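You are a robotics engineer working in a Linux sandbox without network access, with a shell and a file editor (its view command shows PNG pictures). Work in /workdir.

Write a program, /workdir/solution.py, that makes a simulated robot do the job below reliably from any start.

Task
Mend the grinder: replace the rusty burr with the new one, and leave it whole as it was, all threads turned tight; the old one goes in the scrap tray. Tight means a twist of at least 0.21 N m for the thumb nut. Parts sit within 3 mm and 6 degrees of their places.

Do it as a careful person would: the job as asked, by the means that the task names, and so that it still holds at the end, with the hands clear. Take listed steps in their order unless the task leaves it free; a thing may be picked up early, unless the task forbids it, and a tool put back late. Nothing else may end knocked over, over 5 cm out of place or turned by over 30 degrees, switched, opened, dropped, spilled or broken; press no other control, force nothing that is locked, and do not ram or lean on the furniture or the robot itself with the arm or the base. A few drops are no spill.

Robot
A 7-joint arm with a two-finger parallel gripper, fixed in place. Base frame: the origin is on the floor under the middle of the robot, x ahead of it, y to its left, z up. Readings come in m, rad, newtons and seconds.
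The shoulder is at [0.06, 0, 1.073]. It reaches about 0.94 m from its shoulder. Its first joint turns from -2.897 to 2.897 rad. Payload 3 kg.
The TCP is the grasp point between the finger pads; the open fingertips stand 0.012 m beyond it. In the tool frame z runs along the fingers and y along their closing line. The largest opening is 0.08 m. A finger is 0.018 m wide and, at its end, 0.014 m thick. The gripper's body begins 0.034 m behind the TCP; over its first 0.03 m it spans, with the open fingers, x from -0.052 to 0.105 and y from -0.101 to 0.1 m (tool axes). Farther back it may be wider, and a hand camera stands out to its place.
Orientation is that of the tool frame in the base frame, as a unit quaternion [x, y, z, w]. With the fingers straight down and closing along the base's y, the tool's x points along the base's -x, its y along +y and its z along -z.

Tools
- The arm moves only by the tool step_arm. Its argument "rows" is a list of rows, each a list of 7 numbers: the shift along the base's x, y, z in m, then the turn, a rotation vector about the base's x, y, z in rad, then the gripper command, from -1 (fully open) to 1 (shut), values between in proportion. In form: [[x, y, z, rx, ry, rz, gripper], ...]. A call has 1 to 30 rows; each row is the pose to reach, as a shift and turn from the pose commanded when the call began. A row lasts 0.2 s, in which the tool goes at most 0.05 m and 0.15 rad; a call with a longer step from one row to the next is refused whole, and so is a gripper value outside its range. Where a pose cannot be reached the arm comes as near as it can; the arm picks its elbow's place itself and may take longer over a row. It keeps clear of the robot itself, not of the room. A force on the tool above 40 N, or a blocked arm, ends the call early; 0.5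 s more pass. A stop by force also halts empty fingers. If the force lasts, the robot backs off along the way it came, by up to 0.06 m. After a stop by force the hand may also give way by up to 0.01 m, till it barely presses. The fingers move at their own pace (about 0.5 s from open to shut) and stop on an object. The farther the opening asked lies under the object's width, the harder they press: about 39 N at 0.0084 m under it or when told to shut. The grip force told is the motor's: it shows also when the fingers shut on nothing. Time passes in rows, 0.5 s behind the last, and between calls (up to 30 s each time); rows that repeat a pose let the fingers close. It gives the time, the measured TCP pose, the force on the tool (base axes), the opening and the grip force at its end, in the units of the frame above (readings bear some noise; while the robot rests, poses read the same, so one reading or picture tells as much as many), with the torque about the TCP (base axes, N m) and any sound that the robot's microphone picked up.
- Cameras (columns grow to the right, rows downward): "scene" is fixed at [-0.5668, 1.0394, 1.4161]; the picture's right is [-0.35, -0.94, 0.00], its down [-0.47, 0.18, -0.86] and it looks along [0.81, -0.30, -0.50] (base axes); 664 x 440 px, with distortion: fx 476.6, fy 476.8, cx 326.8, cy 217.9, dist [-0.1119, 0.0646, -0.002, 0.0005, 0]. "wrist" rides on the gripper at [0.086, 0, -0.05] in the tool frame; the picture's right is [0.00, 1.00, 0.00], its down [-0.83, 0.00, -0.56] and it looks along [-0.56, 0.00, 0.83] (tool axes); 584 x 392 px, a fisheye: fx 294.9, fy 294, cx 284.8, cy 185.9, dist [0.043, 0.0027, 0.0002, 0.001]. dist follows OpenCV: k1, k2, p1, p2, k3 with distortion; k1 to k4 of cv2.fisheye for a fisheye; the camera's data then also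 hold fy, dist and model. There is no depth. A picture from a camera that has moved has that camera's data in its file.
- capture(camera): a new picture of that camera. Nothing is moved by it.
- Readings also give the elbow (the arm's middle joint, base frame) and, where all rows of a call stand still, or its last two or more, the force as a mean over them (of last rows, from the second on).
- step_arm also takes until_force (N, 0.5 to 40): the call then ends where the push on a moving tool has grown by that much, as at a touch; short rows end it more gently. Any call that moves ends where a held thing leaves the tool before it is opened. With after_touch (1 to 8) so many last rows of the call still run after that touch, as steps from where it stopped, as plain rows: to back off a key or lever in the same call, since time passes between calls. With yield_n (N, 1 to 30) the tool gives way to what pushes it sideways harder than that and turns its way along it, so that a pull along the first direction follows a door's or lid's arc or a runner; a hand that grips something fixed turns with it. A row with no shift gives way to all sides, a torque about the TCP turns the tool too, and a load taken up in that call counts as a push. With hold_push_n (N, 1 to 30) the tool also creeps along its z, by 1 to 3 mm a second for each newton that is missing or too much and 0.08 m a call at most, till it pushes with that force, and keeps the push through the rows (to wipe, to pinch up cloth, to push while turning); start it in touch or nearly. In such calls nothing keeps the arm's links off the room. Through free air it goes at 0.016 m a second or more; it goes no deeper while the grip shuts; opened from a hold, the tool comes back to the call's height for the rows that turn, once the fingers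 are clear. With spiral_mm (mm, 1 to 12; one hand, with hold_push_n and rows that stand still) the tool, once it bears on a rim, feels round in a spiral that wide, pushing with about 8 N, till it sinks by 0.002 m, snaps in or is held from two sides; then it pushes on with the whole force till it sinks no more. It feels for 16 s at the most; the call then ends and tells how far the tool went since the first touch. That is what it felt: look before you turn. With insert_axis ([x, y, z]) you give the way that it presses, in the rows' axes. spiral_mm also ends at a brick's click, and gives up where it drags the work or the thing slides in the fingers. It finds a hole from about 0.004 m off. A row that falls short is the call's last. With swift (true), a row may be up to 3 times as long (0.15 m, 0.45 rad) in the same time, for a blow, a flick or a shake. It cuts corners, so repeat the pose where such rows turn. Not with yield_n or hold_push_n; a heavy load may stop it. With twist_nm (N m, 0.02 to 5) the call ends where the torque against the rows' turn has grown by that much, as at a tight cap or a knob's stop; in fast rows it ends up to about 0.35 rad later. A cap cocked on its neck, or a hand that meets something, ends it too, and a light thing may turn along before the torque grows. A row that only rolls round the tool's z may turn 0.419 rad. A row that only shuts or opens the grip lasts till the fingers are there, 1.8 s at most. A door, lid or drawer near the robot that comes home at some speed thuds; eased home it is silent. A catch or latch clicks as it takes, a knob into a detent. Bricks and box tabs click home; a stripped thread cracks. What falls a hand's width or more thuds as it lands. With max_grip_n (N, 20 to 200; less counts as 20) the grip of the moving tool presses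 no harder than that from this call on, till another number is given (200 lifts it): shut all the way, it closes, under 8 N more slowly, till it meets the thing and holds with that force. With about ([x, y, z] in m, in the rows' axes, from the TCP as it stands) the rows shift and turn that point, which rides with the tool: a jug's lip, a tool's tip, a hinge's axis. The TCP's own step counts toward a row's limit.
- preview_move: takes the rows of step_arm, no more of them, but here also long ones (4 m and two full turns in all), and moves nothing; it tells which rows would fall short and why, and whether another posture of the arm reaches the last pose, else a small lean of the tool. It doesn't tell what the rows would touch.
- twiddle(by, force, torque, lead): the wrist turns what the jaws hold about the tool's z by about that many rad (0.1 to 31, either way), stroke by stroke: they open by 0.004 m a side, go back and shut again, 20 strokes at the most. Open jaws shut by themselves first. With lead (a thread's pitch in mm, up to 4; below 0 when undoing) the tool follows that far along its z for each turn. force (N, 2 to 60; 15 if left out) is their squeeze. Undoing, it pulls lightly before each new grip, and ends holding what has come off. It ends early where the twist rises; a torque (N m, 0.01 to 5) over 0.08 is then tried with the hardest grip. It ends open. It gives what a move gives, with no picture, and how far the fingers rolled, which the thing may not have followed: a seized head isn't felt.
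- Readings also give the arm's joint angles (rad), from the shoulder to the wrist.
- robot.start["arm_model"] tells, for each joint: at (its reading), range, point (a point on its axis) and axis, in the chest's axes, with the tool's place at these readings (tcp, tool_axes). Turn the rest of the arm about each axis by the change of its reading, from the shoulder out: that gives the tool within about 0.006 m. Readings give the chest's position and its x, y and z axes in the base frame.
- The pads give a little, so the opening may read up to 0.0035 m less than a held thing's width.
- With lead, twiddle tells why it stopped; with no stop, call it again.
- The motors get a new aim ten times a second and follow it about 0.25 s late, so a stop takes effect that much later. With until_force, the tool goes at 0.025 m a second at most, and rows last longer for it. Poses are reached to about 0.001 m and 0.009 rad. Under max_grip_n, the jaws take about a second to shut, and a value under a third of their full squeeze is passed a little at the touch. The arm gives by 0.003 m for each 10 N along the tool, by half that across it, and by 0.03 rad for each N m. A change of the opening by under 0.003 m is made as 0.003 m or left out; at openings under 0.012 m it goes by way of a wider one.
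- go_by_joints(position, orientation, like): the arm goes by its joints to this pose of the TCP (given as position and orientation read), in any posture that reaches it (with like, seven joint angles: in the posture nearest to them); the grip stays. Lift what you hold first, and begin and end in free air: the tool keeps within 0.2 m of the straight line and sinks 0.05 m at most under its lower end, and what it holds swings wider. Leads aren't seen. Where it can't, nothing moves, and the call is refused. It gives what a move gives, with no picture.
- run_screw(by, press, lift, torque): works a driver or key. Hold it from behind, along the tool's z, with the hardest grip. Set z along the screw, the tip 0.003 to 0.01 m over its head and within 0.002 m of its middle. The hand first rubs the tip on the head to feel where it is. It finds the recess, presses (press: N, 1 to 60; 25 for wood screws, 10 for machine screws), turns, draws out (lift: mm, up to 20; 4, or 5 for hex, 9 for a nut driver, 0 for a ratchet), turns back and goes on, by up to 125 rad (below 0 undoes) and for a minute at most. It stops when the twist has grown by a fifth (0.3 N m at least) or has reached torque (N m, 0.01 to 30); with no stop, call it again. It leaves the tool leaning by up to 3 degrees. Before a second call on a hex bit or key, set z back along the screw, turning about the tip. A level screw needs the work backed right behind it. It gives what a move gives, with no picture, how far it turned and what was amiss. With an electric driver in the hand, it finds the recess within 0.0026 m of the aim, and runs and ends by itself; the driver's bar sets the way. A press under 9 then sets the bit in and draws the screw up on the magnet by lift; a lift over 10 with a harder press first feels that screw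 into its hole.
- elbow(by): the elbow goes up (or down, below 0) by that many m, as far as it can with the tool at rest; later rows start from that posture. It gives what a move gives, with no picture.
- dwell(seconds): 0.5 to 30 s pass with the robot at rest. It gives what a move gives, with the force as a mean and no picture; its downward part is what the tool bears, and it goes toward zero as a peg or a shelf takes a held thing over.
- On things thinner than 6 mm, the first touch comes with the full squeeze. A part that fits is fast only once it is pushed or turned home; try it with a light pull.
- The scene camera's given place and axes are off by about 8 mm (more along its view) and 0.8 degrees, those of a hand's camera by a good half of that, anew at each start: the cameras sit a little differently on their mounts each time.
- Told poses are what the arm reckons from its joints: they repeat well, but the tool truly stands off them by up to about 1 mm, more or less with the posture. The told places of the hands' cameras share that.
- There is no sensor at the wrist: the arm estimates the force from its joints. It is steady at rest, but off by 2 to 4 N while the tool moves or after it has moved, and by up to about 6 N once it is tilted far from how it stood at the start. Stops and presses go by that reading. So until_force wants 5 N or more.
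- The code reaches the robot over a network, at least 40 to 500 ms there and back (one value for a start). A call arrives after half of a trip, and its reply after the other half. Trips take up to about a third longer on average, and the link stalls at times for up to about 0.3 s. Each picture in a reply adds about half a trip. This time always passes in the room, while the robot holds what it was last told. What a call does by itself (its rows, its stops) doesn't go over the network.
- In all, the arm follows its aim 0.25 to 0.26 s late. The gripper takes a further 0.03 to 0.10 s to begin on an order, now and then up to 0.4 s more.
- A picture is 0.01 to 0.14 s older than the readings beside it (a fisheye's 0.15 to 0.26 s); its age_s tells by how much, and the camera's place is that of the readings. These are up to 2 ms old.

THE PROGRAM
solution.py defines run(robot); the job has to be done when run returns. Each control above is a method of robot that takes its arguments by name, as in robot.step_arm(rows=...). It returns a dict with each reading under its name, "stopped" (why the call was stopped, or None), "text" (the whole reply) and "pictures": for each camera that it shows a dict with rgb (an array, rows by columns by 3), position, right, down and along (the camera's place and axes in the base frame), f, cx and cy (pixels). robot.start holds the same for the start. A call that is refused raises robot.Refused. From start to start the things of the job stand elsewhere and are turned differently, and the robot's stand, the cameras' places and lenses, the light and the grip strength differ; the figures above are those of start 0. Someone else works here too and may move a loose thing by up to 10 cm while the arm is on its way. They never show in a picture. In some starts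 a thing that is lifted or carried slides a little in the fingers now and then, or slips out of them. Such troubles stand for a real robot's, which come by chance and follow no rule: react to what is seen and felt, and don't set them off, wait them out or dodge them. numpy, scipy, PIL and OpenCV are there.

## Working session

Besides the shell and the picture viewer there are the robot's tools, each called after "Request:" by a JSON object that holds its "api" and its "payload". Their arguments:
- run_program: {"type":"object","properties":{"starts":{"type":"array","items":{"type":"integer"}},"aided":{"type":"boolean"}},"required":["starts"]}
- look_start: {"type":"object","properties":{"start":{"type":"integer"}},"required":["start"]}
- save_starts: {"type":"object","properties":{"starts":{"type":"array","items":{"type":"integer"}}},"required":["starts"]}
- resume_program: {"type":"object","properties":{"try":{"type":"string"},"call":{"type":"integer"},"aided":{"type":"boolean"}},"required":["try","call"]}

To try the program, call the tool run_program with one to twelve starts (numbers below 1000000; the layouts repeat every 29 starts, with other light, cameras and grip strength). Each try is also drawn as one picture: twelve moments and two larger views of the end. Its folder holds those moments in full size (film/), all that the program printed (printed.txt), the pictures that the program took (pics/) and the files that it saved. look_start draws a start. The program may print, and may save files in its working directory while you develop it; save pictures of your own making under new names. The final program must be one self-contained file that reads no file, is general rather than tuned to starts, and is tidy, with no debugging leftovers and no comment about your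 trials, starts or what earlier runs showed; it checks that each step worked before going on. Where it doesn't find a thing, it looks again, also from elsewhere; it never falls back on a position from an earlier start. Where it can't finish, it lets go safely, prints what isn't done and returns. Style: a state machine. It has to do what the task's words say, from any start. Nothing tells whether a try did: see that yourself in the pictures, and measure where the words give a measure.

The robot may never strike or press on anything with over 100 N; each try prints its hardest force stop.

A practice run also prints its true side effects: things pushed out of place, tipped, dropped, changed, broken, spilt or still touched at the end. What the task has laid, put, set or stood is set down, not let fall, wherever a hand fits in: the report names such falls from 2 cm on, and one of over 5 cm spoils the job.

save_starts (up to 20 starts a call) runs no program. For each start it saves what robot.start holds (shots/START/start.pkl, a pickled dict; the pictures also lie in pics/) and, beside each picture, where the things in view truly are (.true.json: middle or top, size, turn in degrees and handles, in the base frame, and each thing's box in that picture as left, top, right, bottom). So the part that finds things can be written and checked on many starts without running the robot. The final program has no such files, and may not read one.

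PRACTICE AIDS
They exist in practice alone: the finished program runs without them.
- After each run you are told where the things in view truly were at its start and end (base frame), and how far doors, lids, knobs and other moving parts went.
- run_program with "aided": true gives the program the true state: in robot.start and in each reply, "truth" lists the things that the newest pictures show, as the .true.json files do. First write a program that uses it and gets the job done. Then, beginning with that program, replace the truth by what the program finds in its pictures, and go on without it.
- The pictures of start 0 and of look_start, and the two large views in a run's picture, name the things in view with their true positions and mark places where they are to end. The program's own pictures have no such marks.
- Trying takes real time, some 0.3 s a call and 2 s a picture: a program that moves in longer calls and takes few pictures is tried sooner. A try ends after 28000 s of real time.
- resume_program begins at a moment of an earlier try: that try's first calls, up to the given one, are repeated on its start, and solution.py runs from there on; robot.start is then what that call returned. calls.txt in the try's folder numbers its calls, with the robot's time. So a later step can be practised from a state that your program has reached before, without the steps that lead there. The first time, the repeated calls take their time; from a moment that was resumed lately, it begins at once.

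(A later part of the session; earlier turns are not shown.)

```bash
cd /workdir && cat src/60_skills.py
```

```text
# ------------------------------------------------------------------ skills

class Shifted(Trouble):
    """The table is no longer as it was surveyed."""


def resting_turns(part):
    """The ways a part may rest: (standing or leaning, fallen over)."""
    about = np.arange(24) * 15 * DEG

    def tipped(angle, axis=(0, 1, 0), every=1):
        return [spin(yaw) * Rot.from_rotvec(np.multiply(axis, angle * DEG)) for yaw in about[::every]]

    if part.shape is CRANK:
        return [turn * spin(more * DEG) for turn in tipped(0) for more in (0, 5, 10)], \
            tipped(88, (1, 0, 0)) + tipped(-88, (1, 0, 0))
    if part.shape is HOPPER:
        return tipped(0)[:12], tipped(68) + tipped(180, every=24)
    return tipped(0, every=24) + tipped(22, every=3), tipped(90) + tipped(180, every=24)


class Hands:
    """Moves and looks that several steps of the job share."""

    def __init__(self, robot):
        self.arm, self.bench = Arm(robot), Bench()

    def travel(self, goal):
        """Go up, across as low as the things in the way allow, and down."""
        arm, bench = self.arm, self.bench
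        if goal is None:
            raise Shifted("there is no room for the hand")
        floor = 0.03 if arm.held else 0.08 if length((goal.p - arm.pose.p)[:2]) < 0.1 else 0.2
        chart = np.maximum(grown(bench.relief(), 5), bench.level + floor) + 0.014
        skin = np.vstack([pose(shape.skin) for shape, pose in arm.riders(Pose())])
        way = [arm.pose] + way_between(arm.pose, goal.at(arm.pose.p[2]), 0.036)
        need = [tool.p[2] + (read_map(chart, tool(skin)) - tool(skin)[:, 2]).max() for tool in way]
        need = np.maximum(ndimage.maximum_filter1d(need, 3), min(arm.pose.p[2], goal.p[2]))
        need = np.minimum(np.maximum.accumulate(need), np.maximum.accumulate(need[::-1])[::-1])
        arm.go(*[tool.at(z) for tool, z in zip(way, need)], goal, rest=2)

    def approach(self, tool, height):
        self.travel(tool and tool.raised(height))
        return self.arm.look()

    def look_round(self, point, distance, turns=(-0.8, 0.8)):
        """Pictures of a place from the side that faces away from the grinder."""
        inward = (self.bench.body.p - point)[:2]
        yaw = azimuth(inward) if 0.03 < length(inward) < 0.2 else bearing(point) + WRIST_MIDDLE
        self.arm.jaws(0.08)
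        tools = [self.bench.vantage(point, yaw + turn, distance) for turn in turns]
        tools.sort(key=lambda tool: abs(hand_angles(tool)[2] - hand_angles(self.arm.pose)[2]))
        return [self.approach(tool, 0.0) for tool in tools]

    def follow_body(self, view):
        """Bring the grinder's pose up to date."""
        bench = self.bench
        fit, pose = locate([view], bench.grinder(), spun(bench.body, (0, -3, 3)), 12 * MM, leeway(3, 0, 0, 2))
        if fit < 0.3:
            raise Shifted("the grinder is not where it was")
        bench.body = pose

    def follow_part(self, part, view):
        """Bring a loose part's pose up to date; gives whether it is still there."""
        guesses = spun(part.pose, (0, -4, 4) if part.keyed else (0,))
        fit, pose = locate([view], part.shape, guesses, 12 * MM, leeway(2, 0.7, 0.5, 4), self.bench.things(part))
        part.lost = fit < 0.36 or not self.looks_like(part, pose, [view])
        if not part.lost:
            part.pose = pose
        return not part.lost

    def follow_hold(self, view):
        """See whether the held part has slid in the fingers."""
        arm = self.arm
        view.hand, riding = view.hand[:1], view.hand
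        slides = [Pose(-UP * drop * MM) * arm.pose * Pose(r=Rot.from_rotvec([0, tip * DEG, 0])) * arm.in_hand
                  for drop, tip in ((0, 0), (4, 0), (8, 0), (2, 7), (2, -7))]
        slack = [1.0 * MM, 0.4 * MM, 1.5 * MM, 0.3 * DEG, 3 * DEG, 0.5 * DEG]
        fits = [refine([view], arm.held.shape, pose, slack, pivot=pose.local(arm.pose.p)) for pose in slides]
        fit, pose = best_fit([(fits[0][0] + 0.06, fits[0][1])] + fits[1:])
        if fit > 0.35:
            arm.in_hand = arm.pose.inv() * pose
        view.hand = riding

    def looks_like(self, part, pose, views):
        """Whether the colours at that pose are the part's."""
        for view in views:
            inside = view.cover([(part.shape, pose)]) & ~view.cover(view.hand)
            alike = inside.any() and self.bench.table.shows(view, part.colour)[inside].mean() > 0.35
            if alike and part.bored and pose.tilt < 40 * DEG and length((pose.p - self.bench.body.p)[:2]) > 0.015:
                mouth = view.project(pose([[2 * part.shape.middle]]))
                alike = sample(view.colour, mouth)[0, 0, 2] < self.bench.table.colour[2] - 0.5
            if alike:
                return True
        return False

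    def examine(self, part, place):
        """Look closely for a part at a place; gives (agreement, pose)."""
        bench, size = self.bench, length(np.ptp(part.shape.skin, axis=0))
        views = self.look_round(place + UP * 0.015, 0.15 + 0.7 * size)
        nearby = bench.relief()[length((GRID - place)[..., :2]) < 0.02]
        levels = np.unique(np.round(np.percentile(nearby, [10, 80]), 3))
        fits = []
        for turns, doubt in zip(resting_turns(part), (0.0, 0.04)):
            guesses = [Pose(at_height(place - turn.apply(part.shape.middle), level - turn.apply(part.shape.skin)[:, 2].min()), turn)
                       for turn in turns for level in levels]
            for _, guess in search(views, part.shape, guesses, 0.4 * size, bench.things(), keep=6):
                fit, pose = refine(views, part.shape, guess, leeway(5, 5, 12, 12), bench.things(), reaches=(6, 4, 3, 2, 1.5, 1.5))
                if self.looks_like(part, pose, views):
                    fits.append((fit - doubt, pose))
        fit, pose = best_fit(fits)
        if pose and pose.tilt < 7 * DEG:
            fit, pose = refine(views, part.shape, Pose(pose.p, spin(pose.yaw)), leeway(3, 3, 0, 5), bench.things())
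        return fit, pose

    def inspect_seat(self, part, views):
        """Look for a part on the shaft.  If it is there, it joins the stack; gives whether it is."""
        bench = self.bench
        seat, others = bench.body.raised(part.seat), [(bench.grinder(), bench.body)]
        sag = Pose(r=Rot.from_rotvec([0, 5 * DEG * (part is bench.crank), 0]))
        guesses = [seat.raised(height) * sag for height in np.arange(0, SHAFT_TOP - part.seat + MM, 2.5 * MM)]
        fit, pose = locate(views, part.shape, guesses, 3 * MM, leeway(1.5, 3, 3, 6), others, keep=3)
        if fit < 0.3 or not self.looks_like(part, pose, views):
            return False
        part.proud = max(pose.p[2] - seat.p[2], 0.0)
        part.amiss = part.proud > 3 * MM + THREAD_LENGTH * (part is bench.nut)
        if not part.amiss and part is not bench.nut:
            part.proud = 0.0
        bench.stack.append(part)
        return True

    def straddle(self, part, tool):
        """Bring the open jaws down round a part."""
        arm = self.arm
        arm.jaws(part.gape)
        arm.aim(tool.at(max(arm.pose.p[2] - 0.02, tool.p[2] + 0.025)))
        if arm.lower(tool.p[2], 0.005) > 3 * MM:
            raise Trouble(f"the fingers met something on their way to the {part.name}")

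    def clamp(self, part, pose):
        """Shut the jaws on a part that is at that pose."""
        arm = self.arm
        width = part.width if pose.tilt < 40 * DEG else part.handle_width
        arm.jaws(width - 0.011)
        if abs(arm.opening - width) > 3.5 * MM:
            arm.jaws(part.gape)
            raise Trouble(f"the jaws did not close on the {part.name}")
        held = arm.pose.inv() * pose
        if not part.keyed:
            held = held * Pose(r=spin(azimuth(held.m[1]) - np.pi / 2))
            held.p[1] = 0.0
        arm.held, arm.in_hand = part, held

    def set_down(self, tool):
        """Lower the held part until it rests, let go and see that it stays."""
        arm, bench, part = self.arm, self.bench, self.arm.held
        self.travel(tool and tool.raised(0.018))
        if arm.lower(tool.p[2] - 0.006, 0.003) > 0.016:
            bench.spoilt_spots.append((part.shape, tool * arm.in_hand))
            raise Shifted(f"something is in the way of the {part.name}")
        pose = tool * arm.in_hand
        part.pose = Pose(at_height(pose.p, pose(part.shape.skin)[:, 2].min()), spin(pose.yaw))
        bench.loose.append(part)
        arm.release(max(part.gape, arm.opening + 0.012))
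        arm.lift(tool.p[2] + 0.06)
        self.follow_part(part, arm.look())

    def feel_nut_top(self):
        """Touch the thumb nut with the shut fingers; gives the height of its top."""
        arm, tool = self.arm, self.bench.seat_grasp(self.bench.nut)
        self.travel(tool.raised(0.04))
        arm.jaws(0.0)
        if arm.lower(tool.p[2] + 0.004, 0.002) < 2 * MM:
            raise Shifted("the fingers did not meet the thumb nut")
        top = arm.pose.p[2] - FINGERTIP
        arm.lift(top + 0.04)
        arm.jaws(self.bench.nut.gape)
        return top

    def nut_twist(self):
        """Turn the nut on a little; gives the twist it takes, less what the empty hand reads."""
        arm = self.arm
        arm.roll(7.5 * DEG)
        idle = [arm.roll(-1.5 * DEG) for _ in range(5)]
        arm.roll(7.5 * DEG)
        arm.jaws(self.bench.nut.width - 0.011)
        loaded = [arm.roll(-1.5 * DEG) for _ in range(5)]
        arm.jaws(self.bench.nut.gape)
        return np.mean(loaded[2:]) - np.mean(idle[2:])
```

```bash
cd /workdir && cat src/70_job.py; cat dev/trace.py dev/rec.py dev/lg.py dev/lv.py dev/lib.py mk.sh
```

```text
# --------------------------------------------------------------------- job

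class State(Enum):
    SURVEY = auto()
    CALIBRATE = auto()
    CHOOSE = auto()
    SEARCH = auto()
    UNSCREW = auto()
    TAKE_OFF = auto()
    PICK_UP = auto()
    SET_ASIDE = auto()
    SCRAP = auto()
    FIT = auto()
    TIGHTEN = auto()
    CHECK = auto()
    RECOVER = auto()
    GIVE_UP = auto()
    DONE = auto()


class Job(Hands):
    """The state machine.  Each state is the method of its name and gives the next state."""

    MOST_STEPS = 200
    MOST_TROUBLES = 16

    def __init__(self, robot):
        super().__init__(robot)
        self.survey_views, self.surveys, self.troubles = [], 0, 0
        self.nut_top = None
        self.surveyed = self.tight = False

    def run(self):
        state, steps = State.SURVEY, 0
        while state is not State.DONE:
            steps += 1
            try:
                state = getattr(self, state.name.lower())()
            except Trouble as trouble:
                print(f"{state.name.lower()}: {trouble}")
                self.troubles += 1
                self.surveyed &= not isinstance(trouble, Shifted)
                state = State.RECOVER
            if state is not State.DONE and (steps > self.MOST_STEPS or self.troubles > self.MOST_TROUBLES):
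                state = State.GIVE_UP

    def choose(self):
        """Decide from the state of the work what comes next."""
        bench, held = self.bench, self.arm.held
        if not self.surveyed:
            return State.SURVEY
        if self.nut_top is None:
            return State.CALIBRATE
        if held is bench.rusty:
            return State.SCRAP
        if held:
            return State.FIT if held is bench.due() and holds_as_usual(held, self.arm.in_hand) else State.SET_ASIDE
        if any(part.lost for part in bench.loose):
            return State.SEARCH
        if not bench.sound():
            return State.UNSCREW if bench.stack[-1] is bench.nut else State.TAKE_OFF
        if bench.due() or not bench.in_tray(bench.rusty):
            return State.PICK_UP
        return State.CHECK if self.tight else State.TIGHTEN

    def sweep(self, radius, bearings):
        """Pictures from high over the table, along an arc."""
        if len(bearings) and bearing(self.arm.pose.p) > np.mean(bearings):
            bearings = bearings[::-1]
        views = []
        for angle in bearings:
            place = at_height(SHOULDER + radius * heading(angle), self.bench.level + 0.39)
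            self.arm.go(Pose(place, hand_turn(angle, 0.3 if radius < 0.6 else 0.1)), stride=0.045, rest=2)
            views.append(self.arm.look())
        return views

    def survey(self):
        """Find the table, the grinder, the scrap tray and the board; each time from other places."""
        bench, shift = self.bench, (0, 12, -12)[self.surveys % 3]
        wider = 30 * min(self.surveys, 2) * (bench.tray is None)
        self.surveys += 1
        bearings = (np.arange(-20 - wider, 101 + wider, 30) + shift) * DEG
        views = self.sweep(0.55, bearings)
        top = Table(views, bench.level).top
        views += self.sweep(0.69, [a for a in bearings[1:] - 15 * DEG if read_map(top, SHOULDER + 0.69 * heading(a))])
        self.survey_views = views
        self.chart()
        yaws = range(0, 360, 10) if bench.crank in bench.stack else np.arange(-40, 41, 8) + bench.body.yaw / DEG
        fit, body = best_fit(
            locate([view], bench.grinder(), spun(Pose(at_height(place, bench.level)), yaws), 0.06,
                   leeway(10, 5 * (self.nut_top is None), 0, 10), keep=3)
            for place in bench.table.dark_places(views)
            for view in nearest_views(views, at_height(place, bench.level + 0.12), 3))
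        if fit < 0.42:
            raise Shifted("the grinder was not found")
        bench.body, self.surveyed = body, True
        return State.CHOOSE

    def chart(self):
        """Lay the survey's pictures out and find the tray and the board in them."""
        bench, views = self.bench, self.survey_views
        bench.table = Table(views, bench.level)
        found = []
        for shape, colour, height in ((TRAY, is_red, 0.015), (BOARD, is_wood, 0.008)):
            guess = bench.table.oblong(views, colour, height)
            fit, pose = best_fit(locate([view], shape, spun(guess, (0, -4, 4, -8, 8, 90)), 0.03, leeway(10, 0, 0, 6))
                                 for view in (nearest_views(views, guess.p, 2) if guess else []))
            found.append(pose if fit > 0.4 else None)
        bench.tray, bench.board = found[0] or bench.tray, found[1] or bench.board
        if found[0] is None:
            raise Shifted("the scrap tray was not found")

    def calibrate(self):
        """Learn the camera's true mount from views of the grinder, and the heights from a touch."""
        arm, bench = self.arm, self.bench
        angle, radius = bearing(bench.body.p), min(length((bench.body.p - SHOULDER)[:2]), 0.76)
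        views = []
        for back, height, yaw, lean in ((0.03, 0.3, -1.0, 0), (0, 0.23, -1.0, 0), (0, 0.23, 0.6, 0), (0, 0.23, 2.2, 0),
                                        (0, 0.245, 2.7, 0.84), (0.06, 0.28, 2.7, 0.84)):
            place = at_height(SHOULDER + (radius - back) * heading(angle), bench.level + height)
            arm.go(Pose(place, hand_turn(angle + yaw, lean)), rest=2)
            views.append(arm.look())
        fit, bench.body = calibrate(views, bench.grinder(), bench.body.at(bench.level), 10 * MM)
        if fit < 0.35:
            arm.mount.error = np.zeros(6)
            raise Shifted("the views of the grinder do not agree")
        self.nut_top = self.feel_nut_top()
        bench.level = self.nut_top - NUT_TOP
        _, bench.body = calibrate(views, bench.grinder(), bench.body.at(bench.level), 0.0)
        self.chart()
        return State.CHOOSE

    def search(self):
        """Find a part: first round where it was last seen, then all over the table."""
        bench = self.bench
        part = next(part for part in bench.loose if part.lost)
        views = self.survey_views
        if part.pose:
            last, part.pose = part.pose.p, None
            if length((last - bench.body.p)[:2]) < 0.04:
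                if self.inspect_seat(part, self.look_round(bench.body.p + UP * (part.seat + 0.02), 0.18)):
                    bench.loose.remove(part)
                    part.lost = False
                    return State.CHOOSE
            views = self.look_round(at_height(last, bench.level), 0.32, (-1.6, 0, 1.6))
        places = bench.table.odd_places(views, [thing for thing in bench.things() if thing[0] not in (TRAY, BOARD)], 10)
        places = [at_height(place, bench.level) for place in places]
        odds = [self.likeness(part, place, views) - 0.03 * rank for rank, place in enumerate(places)]
        for index in np.argsort(odds)[::-1][:3]:
            fit, pose = self.examine(part, places[index])
            if fit > 0.4:
                part.pose, part.lost = pose, False
                return State.CHOOSE
        raise Shifted(f"the {part.name} was not found")

    def likeness(self, part, place, views):
        """How much a place, seen from afar, looks like the part."""
        views = nearest_views(views, place + UP * 0.02, 2)
        guesses = spun(Pose(place + UP * 0.004), range(0, 360, 15) if part.keyed else (0,))
        fits = [locate([view], part.shape, guesses, 0.02 + part.shape.middle[0], leeway(10, 4, 12, 10)) for view in views]
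        return np.mean([fit + 0.3 * self.looks_like(part, pose, [view]) for view, (fit, pose) in zip(views, fits) if pose] or [0])

    def reach_seat(self, part):
        """Look at the grinder and bring the open jaws round a part on its shaft."""
        bench = self.bench
        self.arm.jaws(part.gape)
        tool = bench.seat_grasp(part)
        self.follow_body(self.approach(tool.at(bench.level + SHAFT_TOP), 0.05))
        self.straddle(part, bench.seat_grasp(part))

    def draw_off(self, part, pose):
        """Grip the top part and lift it clear of the shaft."""
        bench = self.bench
        self.clamp(part, pose)
        bench.stack.pop()
        part.proud, part.amiss = 0.0, False
        self.arm.lift(bench.level + SHAFT_TOP + part.hold + 0.012, until_force=11)

    def unscrew(self):
        arm, nut = self.arm, self.bench.nut
        self.tight = False
        self.reach_seat(nut)
        for _ in range(6):
            arm.twiddle(-2, torque=0.6)
            if arm.opening < nut.width + 3 * MM:
                self.draw_off(nut, arm.pose * usual_hold(nut))
                return State.CHOOSE
        raise Trouble("the thumb nut does not come off")

    def take_off(self):
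        part = self.bench.stack[-1]
        self.reach_seat(part)
        self.draw_off(part, self.bench.seat(part))
        return State.CHOOSE

    def pick_up(self):
        arm, bench = self.arm, self.bench
        part = bench.due() if bench.in_tray(bench.rusty) else bench.rusty
        before, (_, tool) = part.pose, bench.grasp(part)
        arm.jaws(part.gape)
        if not self.follow_part(part, self.approach(tool, 0.055)):
            raise Trouble(f"the {part.name} is not where it was")
        part.lost = True
        self.straddle(part, part.pose * before.inv() * tool)
        self.clamp(part, part.pose)
        bench.loose.remove(part)
        part.lost = False
        return State.CHOOSE

    def set_aside(self):
        arm, bench = self.arm, self.bench
        self.follow_hold(arm.look())
        self.set_down(bench.parking(arm.held, arm.in_hand, arm.pose.p)[1])
        return State.CHOOSE

    def scrap(self):
        """Set the rusty burr down in the tray."""
        arm, bench = self.arm, self.bench
        view = self.approach(bench.tray_placing(arm.held, arm.in_hand)[1], 0.04)
        self.follow_hold(view)
        fit, pose = locate([view], TRAY, spun(bench.tray, (0, -4, 4)), 0.015, leeway(5, 0, 0, 4))
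        if fit < 0.25:
            raise Shifted("the scrap tray is not where it was")
        bench.tray = pose
        self.set_down(bench.tray_placing(arm.held, arm.in_hand)[1])
        return State.CHOOSE

    def seating(self, part):
        """The tool pose that puts the held part, as it lies in the fingers, in its seat."""
        arm, bench = self.arm, self.bench
        yaw = bench.body.yaw if part.keyed else (bench.seat_grasp(part) * arm.in_hand).yaw
        foot = Pose(bench.seat(part).p + UP * THREAD_LENGTH * (part is bench.nut), spin(yaw))
        ways = spun(foot, (0, 180) if part is bench.hopper else (0,))
        return min((way * arm.in_hand.inv() for way in ways), key=wrist_twist)

    def fit(self):
        """Thread the held part on the shaft, feeling for the way where it catches."""
        arm, bench, part = self.arm, self.bench, self.arm.held
        clear = bench.level + SHAFT_TOP + part.hold
        if strain(self.seating(part)) == np.inf:
            return State.SET_ASIDE
        view = self.approach(self.seating(part).at(clear), 0.022)
        self.follow_hold(view)
        self.follow_body(view)
        if not holds_as_usual(part, arm.in_hand):
            return State.SET_ASIDE
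        tool = self.seating(part)
        arm.aim(tool.at(clear + 0.008))
        for _ in range(5):
            short = arm.lower(tool.p[2] - 4 * MM, 0.002 if part.hold < 0.02 else 0.004) - 4 * MM
            if short < 2.2 * MM:
                break
            arm.feel_for_hole()
        if short > 4 * MM:
            print(f"fit: the {part.name} does not go home; it is gripped anew")
            arm.lift(clear + 0.012, until_force=11)
            return State.SET_ASIDE
        if part is bench.crank:
            arm.roll(3 * DEG)       # the nut drags it back as it presses it flat
        part.pose, part.lost = arm.pose * arm.in_hand, True
        bench.loose.append(part)
        arm.release(part.gape)
        if part is bench.nut:
            arm.twiddle(1, torque=0.3)
        arm.lift(bench.level + SHAFT_TOP + 0.045)
        views = [arm.look()] + self.look_round(bench.seat(part).p + UP * 0.02, 0.17, (0.0,))
        if self.inspect_seat(part, views):
            bench.loose.remove(part)
            part.lost = False
        return State.CHOOSE

    def tighten(self):
        """Run the nut down, and turn it on until the measured twist is well over what is asked."""
        arm, nut = self.arm, self.bench.nut
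        self.reach_seat(nut)
        if not any(arm.twiddle(2, torque=0.3) for _ in range(5)):
            nut.amiss = True
            raise Trouble("the thumb nut does not take")
        nut.proud = 0.0
        for _ in range(6):
            twist = self.nut_twist()
            if twist > 1.5 * TIGHT:
                print(f"the thumb nut is tight at {twist:.2f} N m")
                self.tight = True
                arm.lift(self.nut_top + 0.04)
                return State.CHOOSE
        raise Trouble(f"the thumb nut takes only {twist:.2f} N m")

    def check(self):
        """If the nut is as low as it was, every part under it is home."""
        proud = self.feel_nut_top() - self.nut_top
        if abs(proud) > 2 * MM:
            self.bench.burr.amiss = True
            raise Trouble(f"the thumb nut stands {proud / MM:.1f} mm higher than it did")
        self.retire()
        print(f"the grinder is mended; its nut is within {abs(proud) / MM:.1f} mm of its old height")
        return State.DONE

    def retire(self):
        angle, z = bearing(self.arm.pose.p), self.bench.level + 0.26
        self.arm.lift(z)
        self.arm.go(Pose(at_height(SHOULDER + 0.45 * heading(angle), z + 0.12), hand_turn(angle)))

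    def recover(self):
        """Note what was dropped and raise the hand clear of the work."""
        arm, part = self.arm, self.arm.held
        if part and arm.jaws_empty():
            part.pose, part.lost = arm.pose * arm.in_hand, True
            self.bench.loose.append(part)
            arm.release(part.gape)
        arm.lift(self.bench.level + SHAFT_TOP + 0.06)
        return State.CHOOSE

    def give_up(self):
        arm, bench = self.arm, self.bench
        for step in (self.recover, lambda: arm.held and self.set_aside(), self.retire):
            try:
                step()
            except Trouble as trouble:
                print(f"give up: {trouble}")
        left = [f"fit the {part.name}" for part in bench.order if part not in bench.stack or not bench.sound()]
        left += [] if bench.in_tray(bench.rusty) else ["put the rusty burr in the scrap tray"]
        print("not done:", ", ".join(left + ["check the assembly" if self.tight else "tighten the thumb nut"]))
        return State.DONE


def run(robot):
    Job(robot).run()


# ---- dev trace
np.set_printoptions(precision=1,suppress=True,linewidth=200)
_tf=open('trace.txt','w')
_TN={'new burr':('new burr',.015),'rusty burr':('rusty burr',.015),'ring burr':('ring burr',.016),'hopper':('bean hopper',.024),'crank':('grinder crank',.019),'thumb nut':('thumb nut',.009)}
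_J=[None]
def _p(*a):
    j=_J[0]; print('#%d'%(len(j.arm.robot.log)-1),*a,file=_tf,flush=True)
def _err(part,pose):
    if pose is None: return 'none'
    t=_J[0].arm.robot.truth.get(_TN[part.name][0]); c=pose([.043*(part.name=='crank'),0,_TN[part.name][1]])
    s='%s tilt %.1f'%(c*1e3,pose.tilt/DEG)
    return s+(' | err %s tilt %s'%((c-t['centre'])*1e3,t['tilt'])+(' dyaw %.1f'%(wrap(pose.yaw-t['yaw']*DEG)/DEG) if part.keyed else '') if t else '')
_last={}
def _keep(n):
    f=globals()[n]
    def g(*a,**k):
        r=f(*a,**k); _last[n]=r; return r
    globals()[n]=g
for _n in('locate','best_fit','calibrate'): _keep(_n)
def _wrap(c,n,fn):
    f=getattr(c,n)
    def g(s,*a,**k):
        if isinstance(s,Job): _J[0]=s
        try: r=f(s,*a,**k)
        except Trouble as e:
            _p(n,'TROUBLE',e,'%.2f'%_last.get('best_fit',[0])[0]); raise
        m=fn(s,r,*a)
        if m is not None: _p(n,m)
        return r
    setattr(c,n,g)
def _body(s):
    t=s.arm.robot.truth.get('hand grinder body'); b=s.bench.body
    return '%s %.1f'%(b.p*1e3,b.yaw/DEG)+(' | err %s %.1f'%((b.p-t['centre']+UP*.09)*1e3,wrap(b.yaw-t['yaw']*DEG)/DEG) if t else '')
def _t(s): return [o['t'] for _,_,o in s.arm.robot.log if 't' in o][-1]
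for _s in State:
    if _s.name not in('DONE','CHOOSE','SURVEY','CALIBRATE'): _wrap(Job,_s.name.lower(),lambda s,r:'== done t %.0f'%_t(s))
_wrap(Job,'survey',lambda s,r:'%.2f '%_last['best_fit'][0]+_body(s))
_wrap(Job,'calibrate',lambda s,r:'%.2f '%_last['calibrate'][0]+_body(s)+' mount %s'%(s.arm.mount.error*1e3))
_wrap(Hands,'follow_body',lambda s,r,v:'%.2f '%_last['locate'][0]+_body(s))
_wrap(Hands,'follow_part',lambda s,r,p,v:'%s %s %.2f '%(p.name,r,_last['locate'][0])+_err(p,_last['locate'][1]))
_wrap(Hands,'follow_hold',lambda s,r,v:'%s %.2f off %s lean %.1f '%(s.arm.held.name,_last['best_fit'][0],s.arm.pose.r.apply(s.arm.in_hand(UP*s.arm.held.hold))*1e3,upright_lean(s.arm.in_hand)/DEG)+_err(s.arm.held,s.arm.pose*s.arm.in_hand).split('tilt',1)[1])
_wrap(Hands,'examine',lambda s,r,p,pl,*a:'%s %.2f '%(p.name,r[0])+_err(p,r[1]))
_wrap(Hands,'inspect_seat',lambda s,r,p,v:'%s %s %.2f amiss %s '%(p.name,r,_last['locate'][0],p.amiss)+_err(p,_last['locate'][1]))
_wrap(Hands,'nut_twist',lambda s,r:'%.2f'%r)
_wrap(Hands,'feel_nut_top',lambda s,r:'%.4f'%r)
_wrap(Arm,'feel_for_hole',lambda s,r:'%s'%(s.pose.p*1e3))
_wrap(Arm,'lower',lambda s,r,*a:'%.1f %s'%(r*1e3,s.pose.p*1e3) if s.held else None)
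_wrap(Bench,'parking',lambda s,r,p,*a:'%s cost %.1f'%(p.name,r[0]))


# ---- dev recorder
import pickle as _pk
class _Rec:
    def __init__(s, robot):
        s._r=robot; s.start=robot.start; s.Refused=robot.Refused; s.log=[('start',{},robot.start)]; s.truth={}; s._t(robot.start)
    def _t(s,o):
        for x in o.get('truth') or []: s.truth[x['name']]=x
    def __getattr__(s,n):
        f=getattr(s._r,n)
        def g(**kw):
            try: o=f(**kw)
            except s.Refused as e:
                s.log.append((n,kw,{'refused':str(e)})); raise
            s.log.append((n,kw,o)); s._t(o); return o
        return g
_run=run
def run(robot):
    r=_Rec(robot)
    try: _run(r)
    finally: _pk.dump(r.log,open('log.pkl','wb'))
import sys,pickle,glob,numpy as np
run=sorted(glob.glob(f'/workdir/runs/{sys.argv[1]}'))[0]
L=pickle.load(open(run+'/log.pkl','rb'))
a,b=int(sys.argv[2]),int(sys.argv[3]); names=sys.argv[4:]
for i,(n,kw,o) in list(enumerate(L))[a:b]:
    k={x:(round(y,3) if isinstance(y,float) else y) for x,y in kw.items() if x!='rows'}
    if 'rows' in kw: k['n']=len(kw['rows']); k['last']=np.round(np.array(kw['rows'][-1])*[1e3,1e3,1e3,57.3,57.3,57.3,1],1).tolist()
    if 'position' in o: print(i,n[:5],k,'t',o['t'],o['position'],'F',o['wrist_force'],'Tz',o['wrist_torque'][2],'op',o['opening'],(o['stopped'] or '')[:110],o.get('sound',''))
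    elif 'refused' in o: print(i,n,o)
    else: print(i,n,[(t['name'],t['centre'],t['yaw'],t['tilt']) for t in o.get('truth',[]) if any(x in t['name'] for x in names)])
import sys,pickle,glob,cv2,numpy as np
sys.path.insert(0,'/workdir/dev')
from mont import mont
run=sorted(glob.glob(f'/workdir/runs/{sys.argv[1]}'))[0]
L=pickle.load(open(run+'/log.pkl','rb'))
sc=float(sys.argv[2]); cols=int(sys.argv[3])
idx=[i for i in eval(sys.argv[4]) if i<len(L) and L[i][2].get('pictures')]
crop=eval(sys.argv[5]) if len(sys.argv)>5 else (0,0,584,392)
ims=[cv2.resize(cv2.resize(list(L[i][2]['pictures'].values())[-1]['rgb'],(584,392))[crop[1]:crop[3],crop[0]:crop[2]],None,fx=sc,fy=sc,interpolation=cv2.INTER_CUBIC if sc>1 else cv2.INTER_AREA) for i in idx]
mont(ims,cols,idx).save('/workdir/view/m.jpg',quality=90)
import glob,pickle,sys,time
sys.path.insert(0,'/workdir/dev')
from mont import mont
for f in sorted(glob.glob('/workdir/src/*.py')): exec(compile(open(f).read(),f,'exec'))
np.set_printoptions(precision=2,suppress=True,linewidth=170)
def loadshots(f,mount=None):
    S=pickle.load(open(f,'rb')); mount=mount or Mount(); V=[]
    for s in S:
        w=s['pic']['model']=='fisheye'
        v=View(s['pic'],mount if w else Mount(),[(hand_shape(s['op']),Pose(s['p'],Rot.from_quat(s['q'])))] if w else []); v.tag=s['tag']; v.truth=s.get('truth'); v.s=s; V.append(v)
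    return V,mount
def overlay(v,items,size=480,half=None,centre=None,gamma=0.75):
    px=np.vstack([v.edge_points(s,p,[x for x in items if x[0] is not s])[1] for s,p in items])
    if centre is None: c=(px.max(0)+px.min(0))/2 if len(px) else np.array([292,196.])
    else: c=v.project(np.array(centre))
    half=half or (np.ptp(px,axis=0).max()/2+10 if len(px) else 196); k=size/2/half
    M=np.array([[k,0,size/2-k*c[0]],[0,k,size/2-k*c[1]]])
    im=cv2.warpAffine((255*(v.rgb/255)**gamma).astype(np.uint8),M,(size,size),flags=cv2.INTER_CUBIC)
    for u in px*k+M[:,2]: cv2.circle(im,(int(u[0]*4),int(u[1]*4)),5,(0,255,255),-1,cv2.LINE_AA,2)
    return im
def show(ims,cols,labels=None,name='m'): mont(ims,cols,labels).save(f'/workdir/view/{name}.jpg',quality=90)
def loadlog(f,mount=None):
    if not f.endswith('.pkl'): f=sorted(glob.glob(f'/workdir/runs/{f}'))[0]+'/log.pkl'
    L=pickle.load(open(f,'rb')); mount=mount or Mount(); V={}; T={}; last=None
    for i,(n,kw,o) in enumerate(L):
        if 'position' in o: last=o
        for x in o.get('truth') or []: T[x['name']]=x
        p=(o.get('pictures') or {}).get('wrist')
        if p:
            v=View(p,mount,[(hand_shape(last['opening']),Pose(last['position'],Rot.from_quat(last['orientation'])))]); v.truth=dict(T); V[i]=v
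    return V,mount,T
def tpose(t,h): return Pose([*t['centre'][:2],t['centre'][2]-h/2],spin(t['yaw']*DEG))
#!/bin/sh
# mk.sh eN : experiment ; mk.sh dev : program + recorder ; mk.sh : final
cd /workdir
case "$1" in
 e*) cat src/[1234]0_*.py dev/x.py dev/$1.py dev/rec.py > solution.py;;
 dev) cat src/*.py dev/trace.py dev/rec.py > solution.py;;
 *) cat src/*.py > solution.py;;
esac
python3 -m py_compile solution.py && rm -rf __pycache__ && wc -l solution.py
```

```bash
cd /workdir && cat runs/023_start29/trace.txt | head -30; python3 dev/lg.py 023_start29 45 70
```

```text
#16 survey 0.81 [401.4 523.7 725.2] -10.7 | err [-0.6  0.7  5.2] 0.3
#34 feel_nut_top 0.9069
#34 calibrate 0.69 [402.  523.2 719.9] -10.5 | err [-0.   0.2 -0.1] 0.5 mount [-0.  -1.4  5.6  4.6 -0.7 -5.1]
#39 examine new burr 0.70 [460.3 408.7 734.6] tilt 0.0 | err [ 0.3 -0.3 -0.4] tilt 0
#39 search == done t 76
#42 follow_body 0.77 [401.7 523.3 719.9] -10.5 | err [-0.3  0.3 -0.1] 0.5
#49 unscrew == done t 259
#50 follow_hold thumb nut 0.74 off [ 0.1  0.4 -0.5] lean -0.0  0.6 | err [0.3 0.4 0. ] tilt 1
#50 parking thumb nut cost 1.4
#51 set_aside TROUBLE the arm did not arrive (out of reach) 0.74
#52 recover == done t 263
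#53 follow_hold thumb nut 0.72 off [ 0.1  0.1 -0.6] lean 0.1  0.5 | err [-0.  -0.4 -0.1] tilt 1
#53 parking thumb nut cost 1.0
#54 set_aside TROUBLE the arm did not arrive (out of reach) 0.72
#55 recover == done t 266
#56 follow_hold thumb nut 0.72 off [ 0.5 -0.  -0.7] lean 0.2  0.5 | err [ 0.4 -0.4 -0.8] tilt 1
#56 parking thumb nut cost 1.0
#57 set_aside TROUBLE the arm did not arrive (out of reach) 0.72
#58 recover == done t 269
#59 follow_hold thumb nut 0.73 off [ 0.2 -0.3 -0.4] lean 0.1  0.4 | err [ 0.5 -0.8 -0.5] tilt 1
#59 parking thumb nut cost 1.0
#60 set_aside TROUBLE the arm did not arrive (out of reach) 0.73
#61 recover == done t 273
#62 follow_hold thumb nut 0.73 off [ 0.2 -0.3 -0.6] lean 0.2  0.5 | err [ 0.6 -1.  -0.8] tilt 1
#62 parking thumb nut cost 1.0
#63 set_aside TROUBLE the arm did not arrive (out of reach) 0.73
#64 recover == done t 276
#65 follow_hold thumb nut 0.75 off [ 0.3 -0.3 -0.5] lean 0.1  0.4 | err [-0.1 -0.7 -0.1] tilt 1
#65 parking thumb nut cost 1.0
#66 set_aside TROUBLE the arm did not arrive (out of reach) 0.75
45 twidd {'by': -12.566, 'lead': -1.0, 'force': 25, 'torque': 0.6} t 137.7 [0.4016, 0.5233, 0.9052] F [0.3, 0.9, -0.4] Tz -0.07 op 0.0424  
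46 twidd {'by': -12.566, 'lead': -1.0, 'force': 25, 'torque': 0.6} t 198.2 [0.4016, 0.523, 0.9065] F [0.7, 1.0, -0.1] Tz -0.31 op 0.0432  
47 twidd {'by': -12.566, 'lead': -1.0, 'force': 25, 'torque': 0.6} t 256.0 [0.4012, 0.5231, 0.9139] F [-0.2, 0.6, -0.5] Tz -0.13 op 0.0268 it has come off its thread and is still held 
48 step_ {'n': 2, 'last': [0.0, 0.0, 0.0, 0.0, 0.0, 0.0, 0.6]} t 257.2 [0.4012, 0.5231, 0.9137] F [-0.2, 0.8, -0.4] Tz -0.12 op 0.0268  
49 step_ {'until_force': 11, 'n': 2, 'last': [0.0, 0.0, 12.2, 0.0, 0.0, 0.0, 0.6]} t 258.6 [0.4012, 0.5229, 0.9265] F [0.5, 0.8, -1.9] Tz -0.1 op 0.0268  
50 capture []
51 step_ {'n': 17, 'last': [-140.8, -3.0, -174.1, -0.5, 0.2, 79.0, 0.6]} t 261.4 [0.3471, 0.5216, 0.9277] F [0.0, -1.1, -0.3] Tz -0.04 op 0.0268  
52 step_ {'n': 4, 'last': [0.0, 0.0, 32.2, 0.0, 0.0, 0.0, 0.6]} t 262.9 [0.3468, 0.5215, 0.9595] F [-0.9, -0.6, -0.3] Tz 0.15 op 0.0268  
53 capture []
54 step_ {'n': 13, 'last': [-86.8, -1.6, -207.0, -0.2, 0.4, 48.4, 0.6]} t 264.6 [0.3469, 0.5217, 0.926] F [0.4, 0.7, 0.3] Tz 0.12 op 0.0268  
55 step_ {'n': 4, 'last': [0.0, 0.0, 33.9, 0.0, 0.0, 0.0, 0.6]} t 266.2 [0.3468, 0.5216, 0.9599] F [0.3, 1.2, 0.1] Tz -0.03 op 0.0268  
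56 capture []
57 step_ {'n': 13, 'last': [-87.2, -2.0, -207.2, -0.2, 0.5, 48.4, 0.6]} t 267.9 [0.3466, 0.5219, 0.9256] F [0.9, 1.6, -0.7] Tz 0.0 op 0.0268  
58 step_ {'n': 4, 'last': [0.0, 0.0, 34.3, 0.0, 0.0, 0.0, 0.6]} t 269.4 [0.3463, 0.5215, 0.9599] F [-0.9, 0.6, -0.7] Tz -0.16 op 0.0268  
59 capture []
60 step_ {'n': 13, 'last': [-86.7, -1.4, -207.5, -0.2, 0.5, 48.4, 0.6]} t 271.1 [0.3464, 0.5216, 0.9258] F [-0.1, -1.7, 0.9] Tz -0.03 op 0.0268  
61 step_ {'n': 4, 'last': [0.0, 0.0, 34.1, 0.0, 0.0, 0.0, 0.6]} t 272.7 [0.3463, 0.5213, 0.9598] F [0.4, -0.2, -0.2] Tz 0.0 op 0.0268  
62 capture []
63 step_ {'n': 13, 'last': [-86.7, -1.2, -207.3, -0.2, 0.5, 48.5, 0.6]} t 274.4 [0.3461, 0.5216, 0.9255] F [-0.2, 0.5, 0.2] Tz 0.09 op 0.0268  
64 step_ {'n': 4, 'last': [0.0, 0.0, 34.4, 0.0, 0.0, 0.0, 0.6]} t 276.0 [0.3455, 0.5216, 0.9604] F [0.1, -0.3, 0.1] Tz -0.25 op 0.0268  
65 capture []
66 step_ {'n': 13, 'last': [-85.9, -1.7, -208.0, -0.2, 0.5, 48.5, 0.6]} t 277.7 [0.344, 0.5207, 0.9254] F [0.0, -0.6, 0.0] Tz -0.02 op 0.0268  
67 step_ {'n': 4, 'last': [0.0, 0.0, 34.5, 0.0, 0.0, 0.0, 0.6]} t 279.2 [0.344, 0.5207, 0.9594] F [0.9, 0.1, -0.2] Tz -0.04 op 0.0268  
68 capture []
69 step_ {'n': 14, 'last': [-84.2, -0.7, -207.0, -0.0, 0.6, 48.0, 0.6]} t 281.1 [0.344, 0.5206, 0.9154] F [0.2, 0.7, 2.0] Tz -0.19 op 0.0268  
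```

```bash
cd /workdir && cat runs/023_start37/trace.txt
```

```text
#18 survey 0.69 [651.7 516.1 725.3] -90.4 | err [  1.7 -12.9   5.3] -0.4
#36 feel_nut_top 0.9064
#36 calibrate 0.68 [650.1 527.9 719.4] -90.3 | err [ 0.1 -1.1 -0.6] -0.3 mount [ 3.9  2.8  5.1 -0.8 15.1 -2.8]
#41 examine new burr 0.66 [807.6 144.4 741.8] tilt 0.0 | err [-0.4 -0.6 -1.2] tilt 0
#41 search == done t 84
#44 follow_body 0.74 [649.9 528.3 719.4] -90.3 | err [-0.1 -0.7 -0.6] -0.3
#53 unscrew == done t 312
#54 follow_hold thumb nut 0.77 off [ 0.   0.  -0.6] lean 1.4  1.0 | err [ 0.4 -0.1 -0.5] tilt 1
#54 parking thumb nut cost 1.5
#58 lower 5.6 [500.1 520.5 733.7]
#61 follow_part thumb nut True 0.53 [500.  520.2 728.2] tilt 0.3 | err [ 1.  -0.8 -0.8] tilt 0
#61 set_aside == done t 329
#64 follow_body 0.75 [649.  528.9 719.4] -89.2 | err [ 0.  -0.1 -0.6] -0.2
#69 take_off == done t 344
#70 follow_hold crank 0.76 off [0.  0.6 0. ] lean 4.0  4.2 | err [ 0.   1.3 -0.4] tilt 6 dyaw -0.5
#70 parking crank cost 1.5
#73 lower 5.3 [579.1 400.  732.7]
#76 follow_part crank True 0.58 [543.7 373.  738.1] tilt 0.1 | err [-0.3 -1.  -0.9] tilt 0 dyaw -0.3
#76 set_aside == done t 357
#79 follow_body 0.75 [648.7 528.9 719.4] -89.5 | err [-0.3 -0.1 -0.6] -0.5
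#84 take_off == done t 375
#85 follow_hold hopper 0.67 off [0.  0.1 0. ] lean -0.6  1.0 | err [ 0.3 -0.8 -0.3] tilt 1 dyaw 0.0
#85 parking hopper cost 1.6
#88 lower 6.1 [720.  379.8 767.9]
#91 follow_part hopper True 0.77 [720.2 380.  743.7] tilt 0.1 | err [ 0.2 -1.  -0.3] tilt 0 dyaw -0.3
#91 set_aside == done t 387
#94 follow_body 0.80 [649.2 528.5 719.4] -89.4 | err [ 0.2 -0.5 -0.6] -0.4
#100 take_off == done t 410
#101 follow_hold ring burr 0.52 off [-0.4 -0.4 -1.4] lean 49.5  1.7 | err [-0.  -1.5 -1.3] tilt 0
#101 parking ring burr cost 1.9
#104 lower 4.8 [500.2 660.3 741.9]
#107 follow_part ring burr True 0.63 [500.3 660.1 734.7] tilt 0.2 | err [ 1.3 -0.9 -1.3] tilt 0
#107 set_aside == done t 422
#110 follow_body 0.81 [649.5 528.4 719.4] -89.4 | err [ 0.5 -0.6 -0.6] -0.4
#114 take_off == done t 442
#116 follow_hold rusty burr 0.73 off [ 0.1 -0.3  0.8] lean 47.9  14.5 | err [ 1.3 -0.3  0.6] tilt 14
#119 lower 4.5 [433.  439.6 746. ]
#122 follow_part rusty burr True 0.80 [429.7 437.6 738.6] tilt 0.3 | err [ 0.7 -1.4 -0.4] tilt 0
#122 scrap == done t 455
#124 follow_part new burr True 0.70 [807.8 144.5 742.3] tilt 0.1 | err [-0.2 -0.5 -0.7] tilt 0
#127 pick_up == done t 467
#129 follow_hold new burr 0.79 off [0.2 0.1 1.7] lean 47.8  0.1 | err [ 0.6 -1.2  0.7] tilt 0
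#129 follow_body 0.77 [649.3 528.3 719.4] -89.4 | err [ 0.3 -0.7 -0.6] -0.4
#134 lower 6.1 [649.3 528.1 825.8]
#140 inspect_seat new burr True 0.60 amiss False [649.  527.7 818.7] tilt 0.5 | err [ 1.  -1.3 -0.3] tilt 0
#140 fit == done t 495
#143 follow_part ring burr True 0.61 [500.5 660.2 734.3] tilt 0.5 | err [ 1.5 -0.8 -1.7] tilt 0
#146 pick_up == done t 510
#148 follow_hold ring burr 0.64 off [-0.5  0.   1.8] lean 50.1  2.0 | err [ 0.6 -1.  -1. ] tilt 0
#148 follow_body 0.71 [649.5 528.7 719.4] -89.5 | err [ 0.5 -0.3 -0.6] -0.5
#152 lower 6.2 [649.8 528.  825.8]
#158 inspect_seat ring burr True 0.72 amiss False [648.8 528.3 819. ] tilt 2.2 | err [ 0.8 -0.7 -1. ] tilt 0
#158 fit == done t 536
#161 follow_part hopper True 0.76 [720.4 380.  744. ] tilt 0.2 | err [ 0.4 -1.   0. ] tilt 0 dyaw -0.2
#164 pick_up == done t 547
#166 follow_hold hopper 0.73 off [-0.1  0.6 -0.6] lean -1.2  1.2 | err [ 0.7 -0.9  0.1] tilt 0 dyaw 0.7
#166 follow_body 0.59 [649.  527.5 719.4] -89.6 | err [ 0.  -1.5 -0.6] -0.6
#170 lower 4.3 [648.9 527.7 876.3]
#176 inspect_seat hopper True 0.77 amiss False [648.8 528.  851.8] tilt 0.3 | err [ 0.8 -1.  -0.2] tilt 0 dyaw -0.2
#176 fit == done t 568
#179 follow_part crank True 0.64 [544.7 373.  737.8] tilt 0.2 | err [ 0.7 -1.  -1.2] tilt 0 dyaw -0.2
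#182 pick_up == done t 580
#184 follow_hold crank 0.68 off [-0.1  1.4  0.3] lean -1.2  0.9 | err [ 0.1  0.3 -0.6] tilt 0 dyaw -0.2
#184 follow_body 0.73 [648.7 528.2 719.4] -87.9 | err [-0.3 -0.8 -0.6] 1.1
#187 lower 3.2 [649.3 528.2 888.3]
#194 inspect_seat crank True 0.67 amiss False [649.6 483.3 893.6] tilt 3.9 | err [ 0.6 -1.7  0.6] tilt 6 dyaw -0.4
#194 fit == done t 601
#197 follow_part thumb nut True 0.62 [500.2 520.5 728.2] tilt 0.5 | err [ 1.2 -0.5 -0.8] tilt 0
#200 pick_up == done t 613
#202 follow_hold thumb nut 0.75 off [0.  0.4 0.5] lean 0.2  0.4 | err [ 0.3 -0.2 -0.9] tilt 1
#202 follow_body 0.68 [649.2 528.6 719.4] -89.2 | err [ 0.2 -0.4 -0.6] -0.2
#204 lower 3.7 [649.3 528.6 907.8]
#211 inspect_seat thumb nut True 0.59 amiss False [649.2 528.9 901.6] tilt 1.0 | err [ 0.2 -0.1 -1.4] tilt 0
#211 fit == done t 658
#214 follow_body 0.63 [649.  528.2 719.4] -89.1 | err [-0.  -0.8 -0.6] -0.1
#234 nut_twist 0.07
#248 nut_twist 0.07
#262 nut_twist 0.07
#276 nut_twist 0.16
#290 nut_twist 0.10
#304 nut_twist 0.05
#304 tighten TROUBLE the thumb nut takes only 0.05 N m 0.63
#305 recover == done t 900
#307 follow_body 0.68 [649.1 528.2 719.4] -89.1 | err [ 0.1 -0.8 -0.6] -0.1
#326 nut_twist 0.07
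#340 nut_twist 0.19
#354 nut_twist 0.19
#368 nut_twist 0.24
#382 nut_twist 0.13
#396 nut_twist 0.15
#396 tighten TROUBLE the thumb nut takes only 0.15 N m 0.68
#397 recover == done t 1015
#399 follow_body 0.68 [649.1 528.1 719.4] -89.2 | err [ 0.1 -0.9 -0.6] -0.2
#416 nut_twist 0.48
#417 tighten == done t 1067
#423 feel_nut_top 0.9063
#425 check == done t 1084
```

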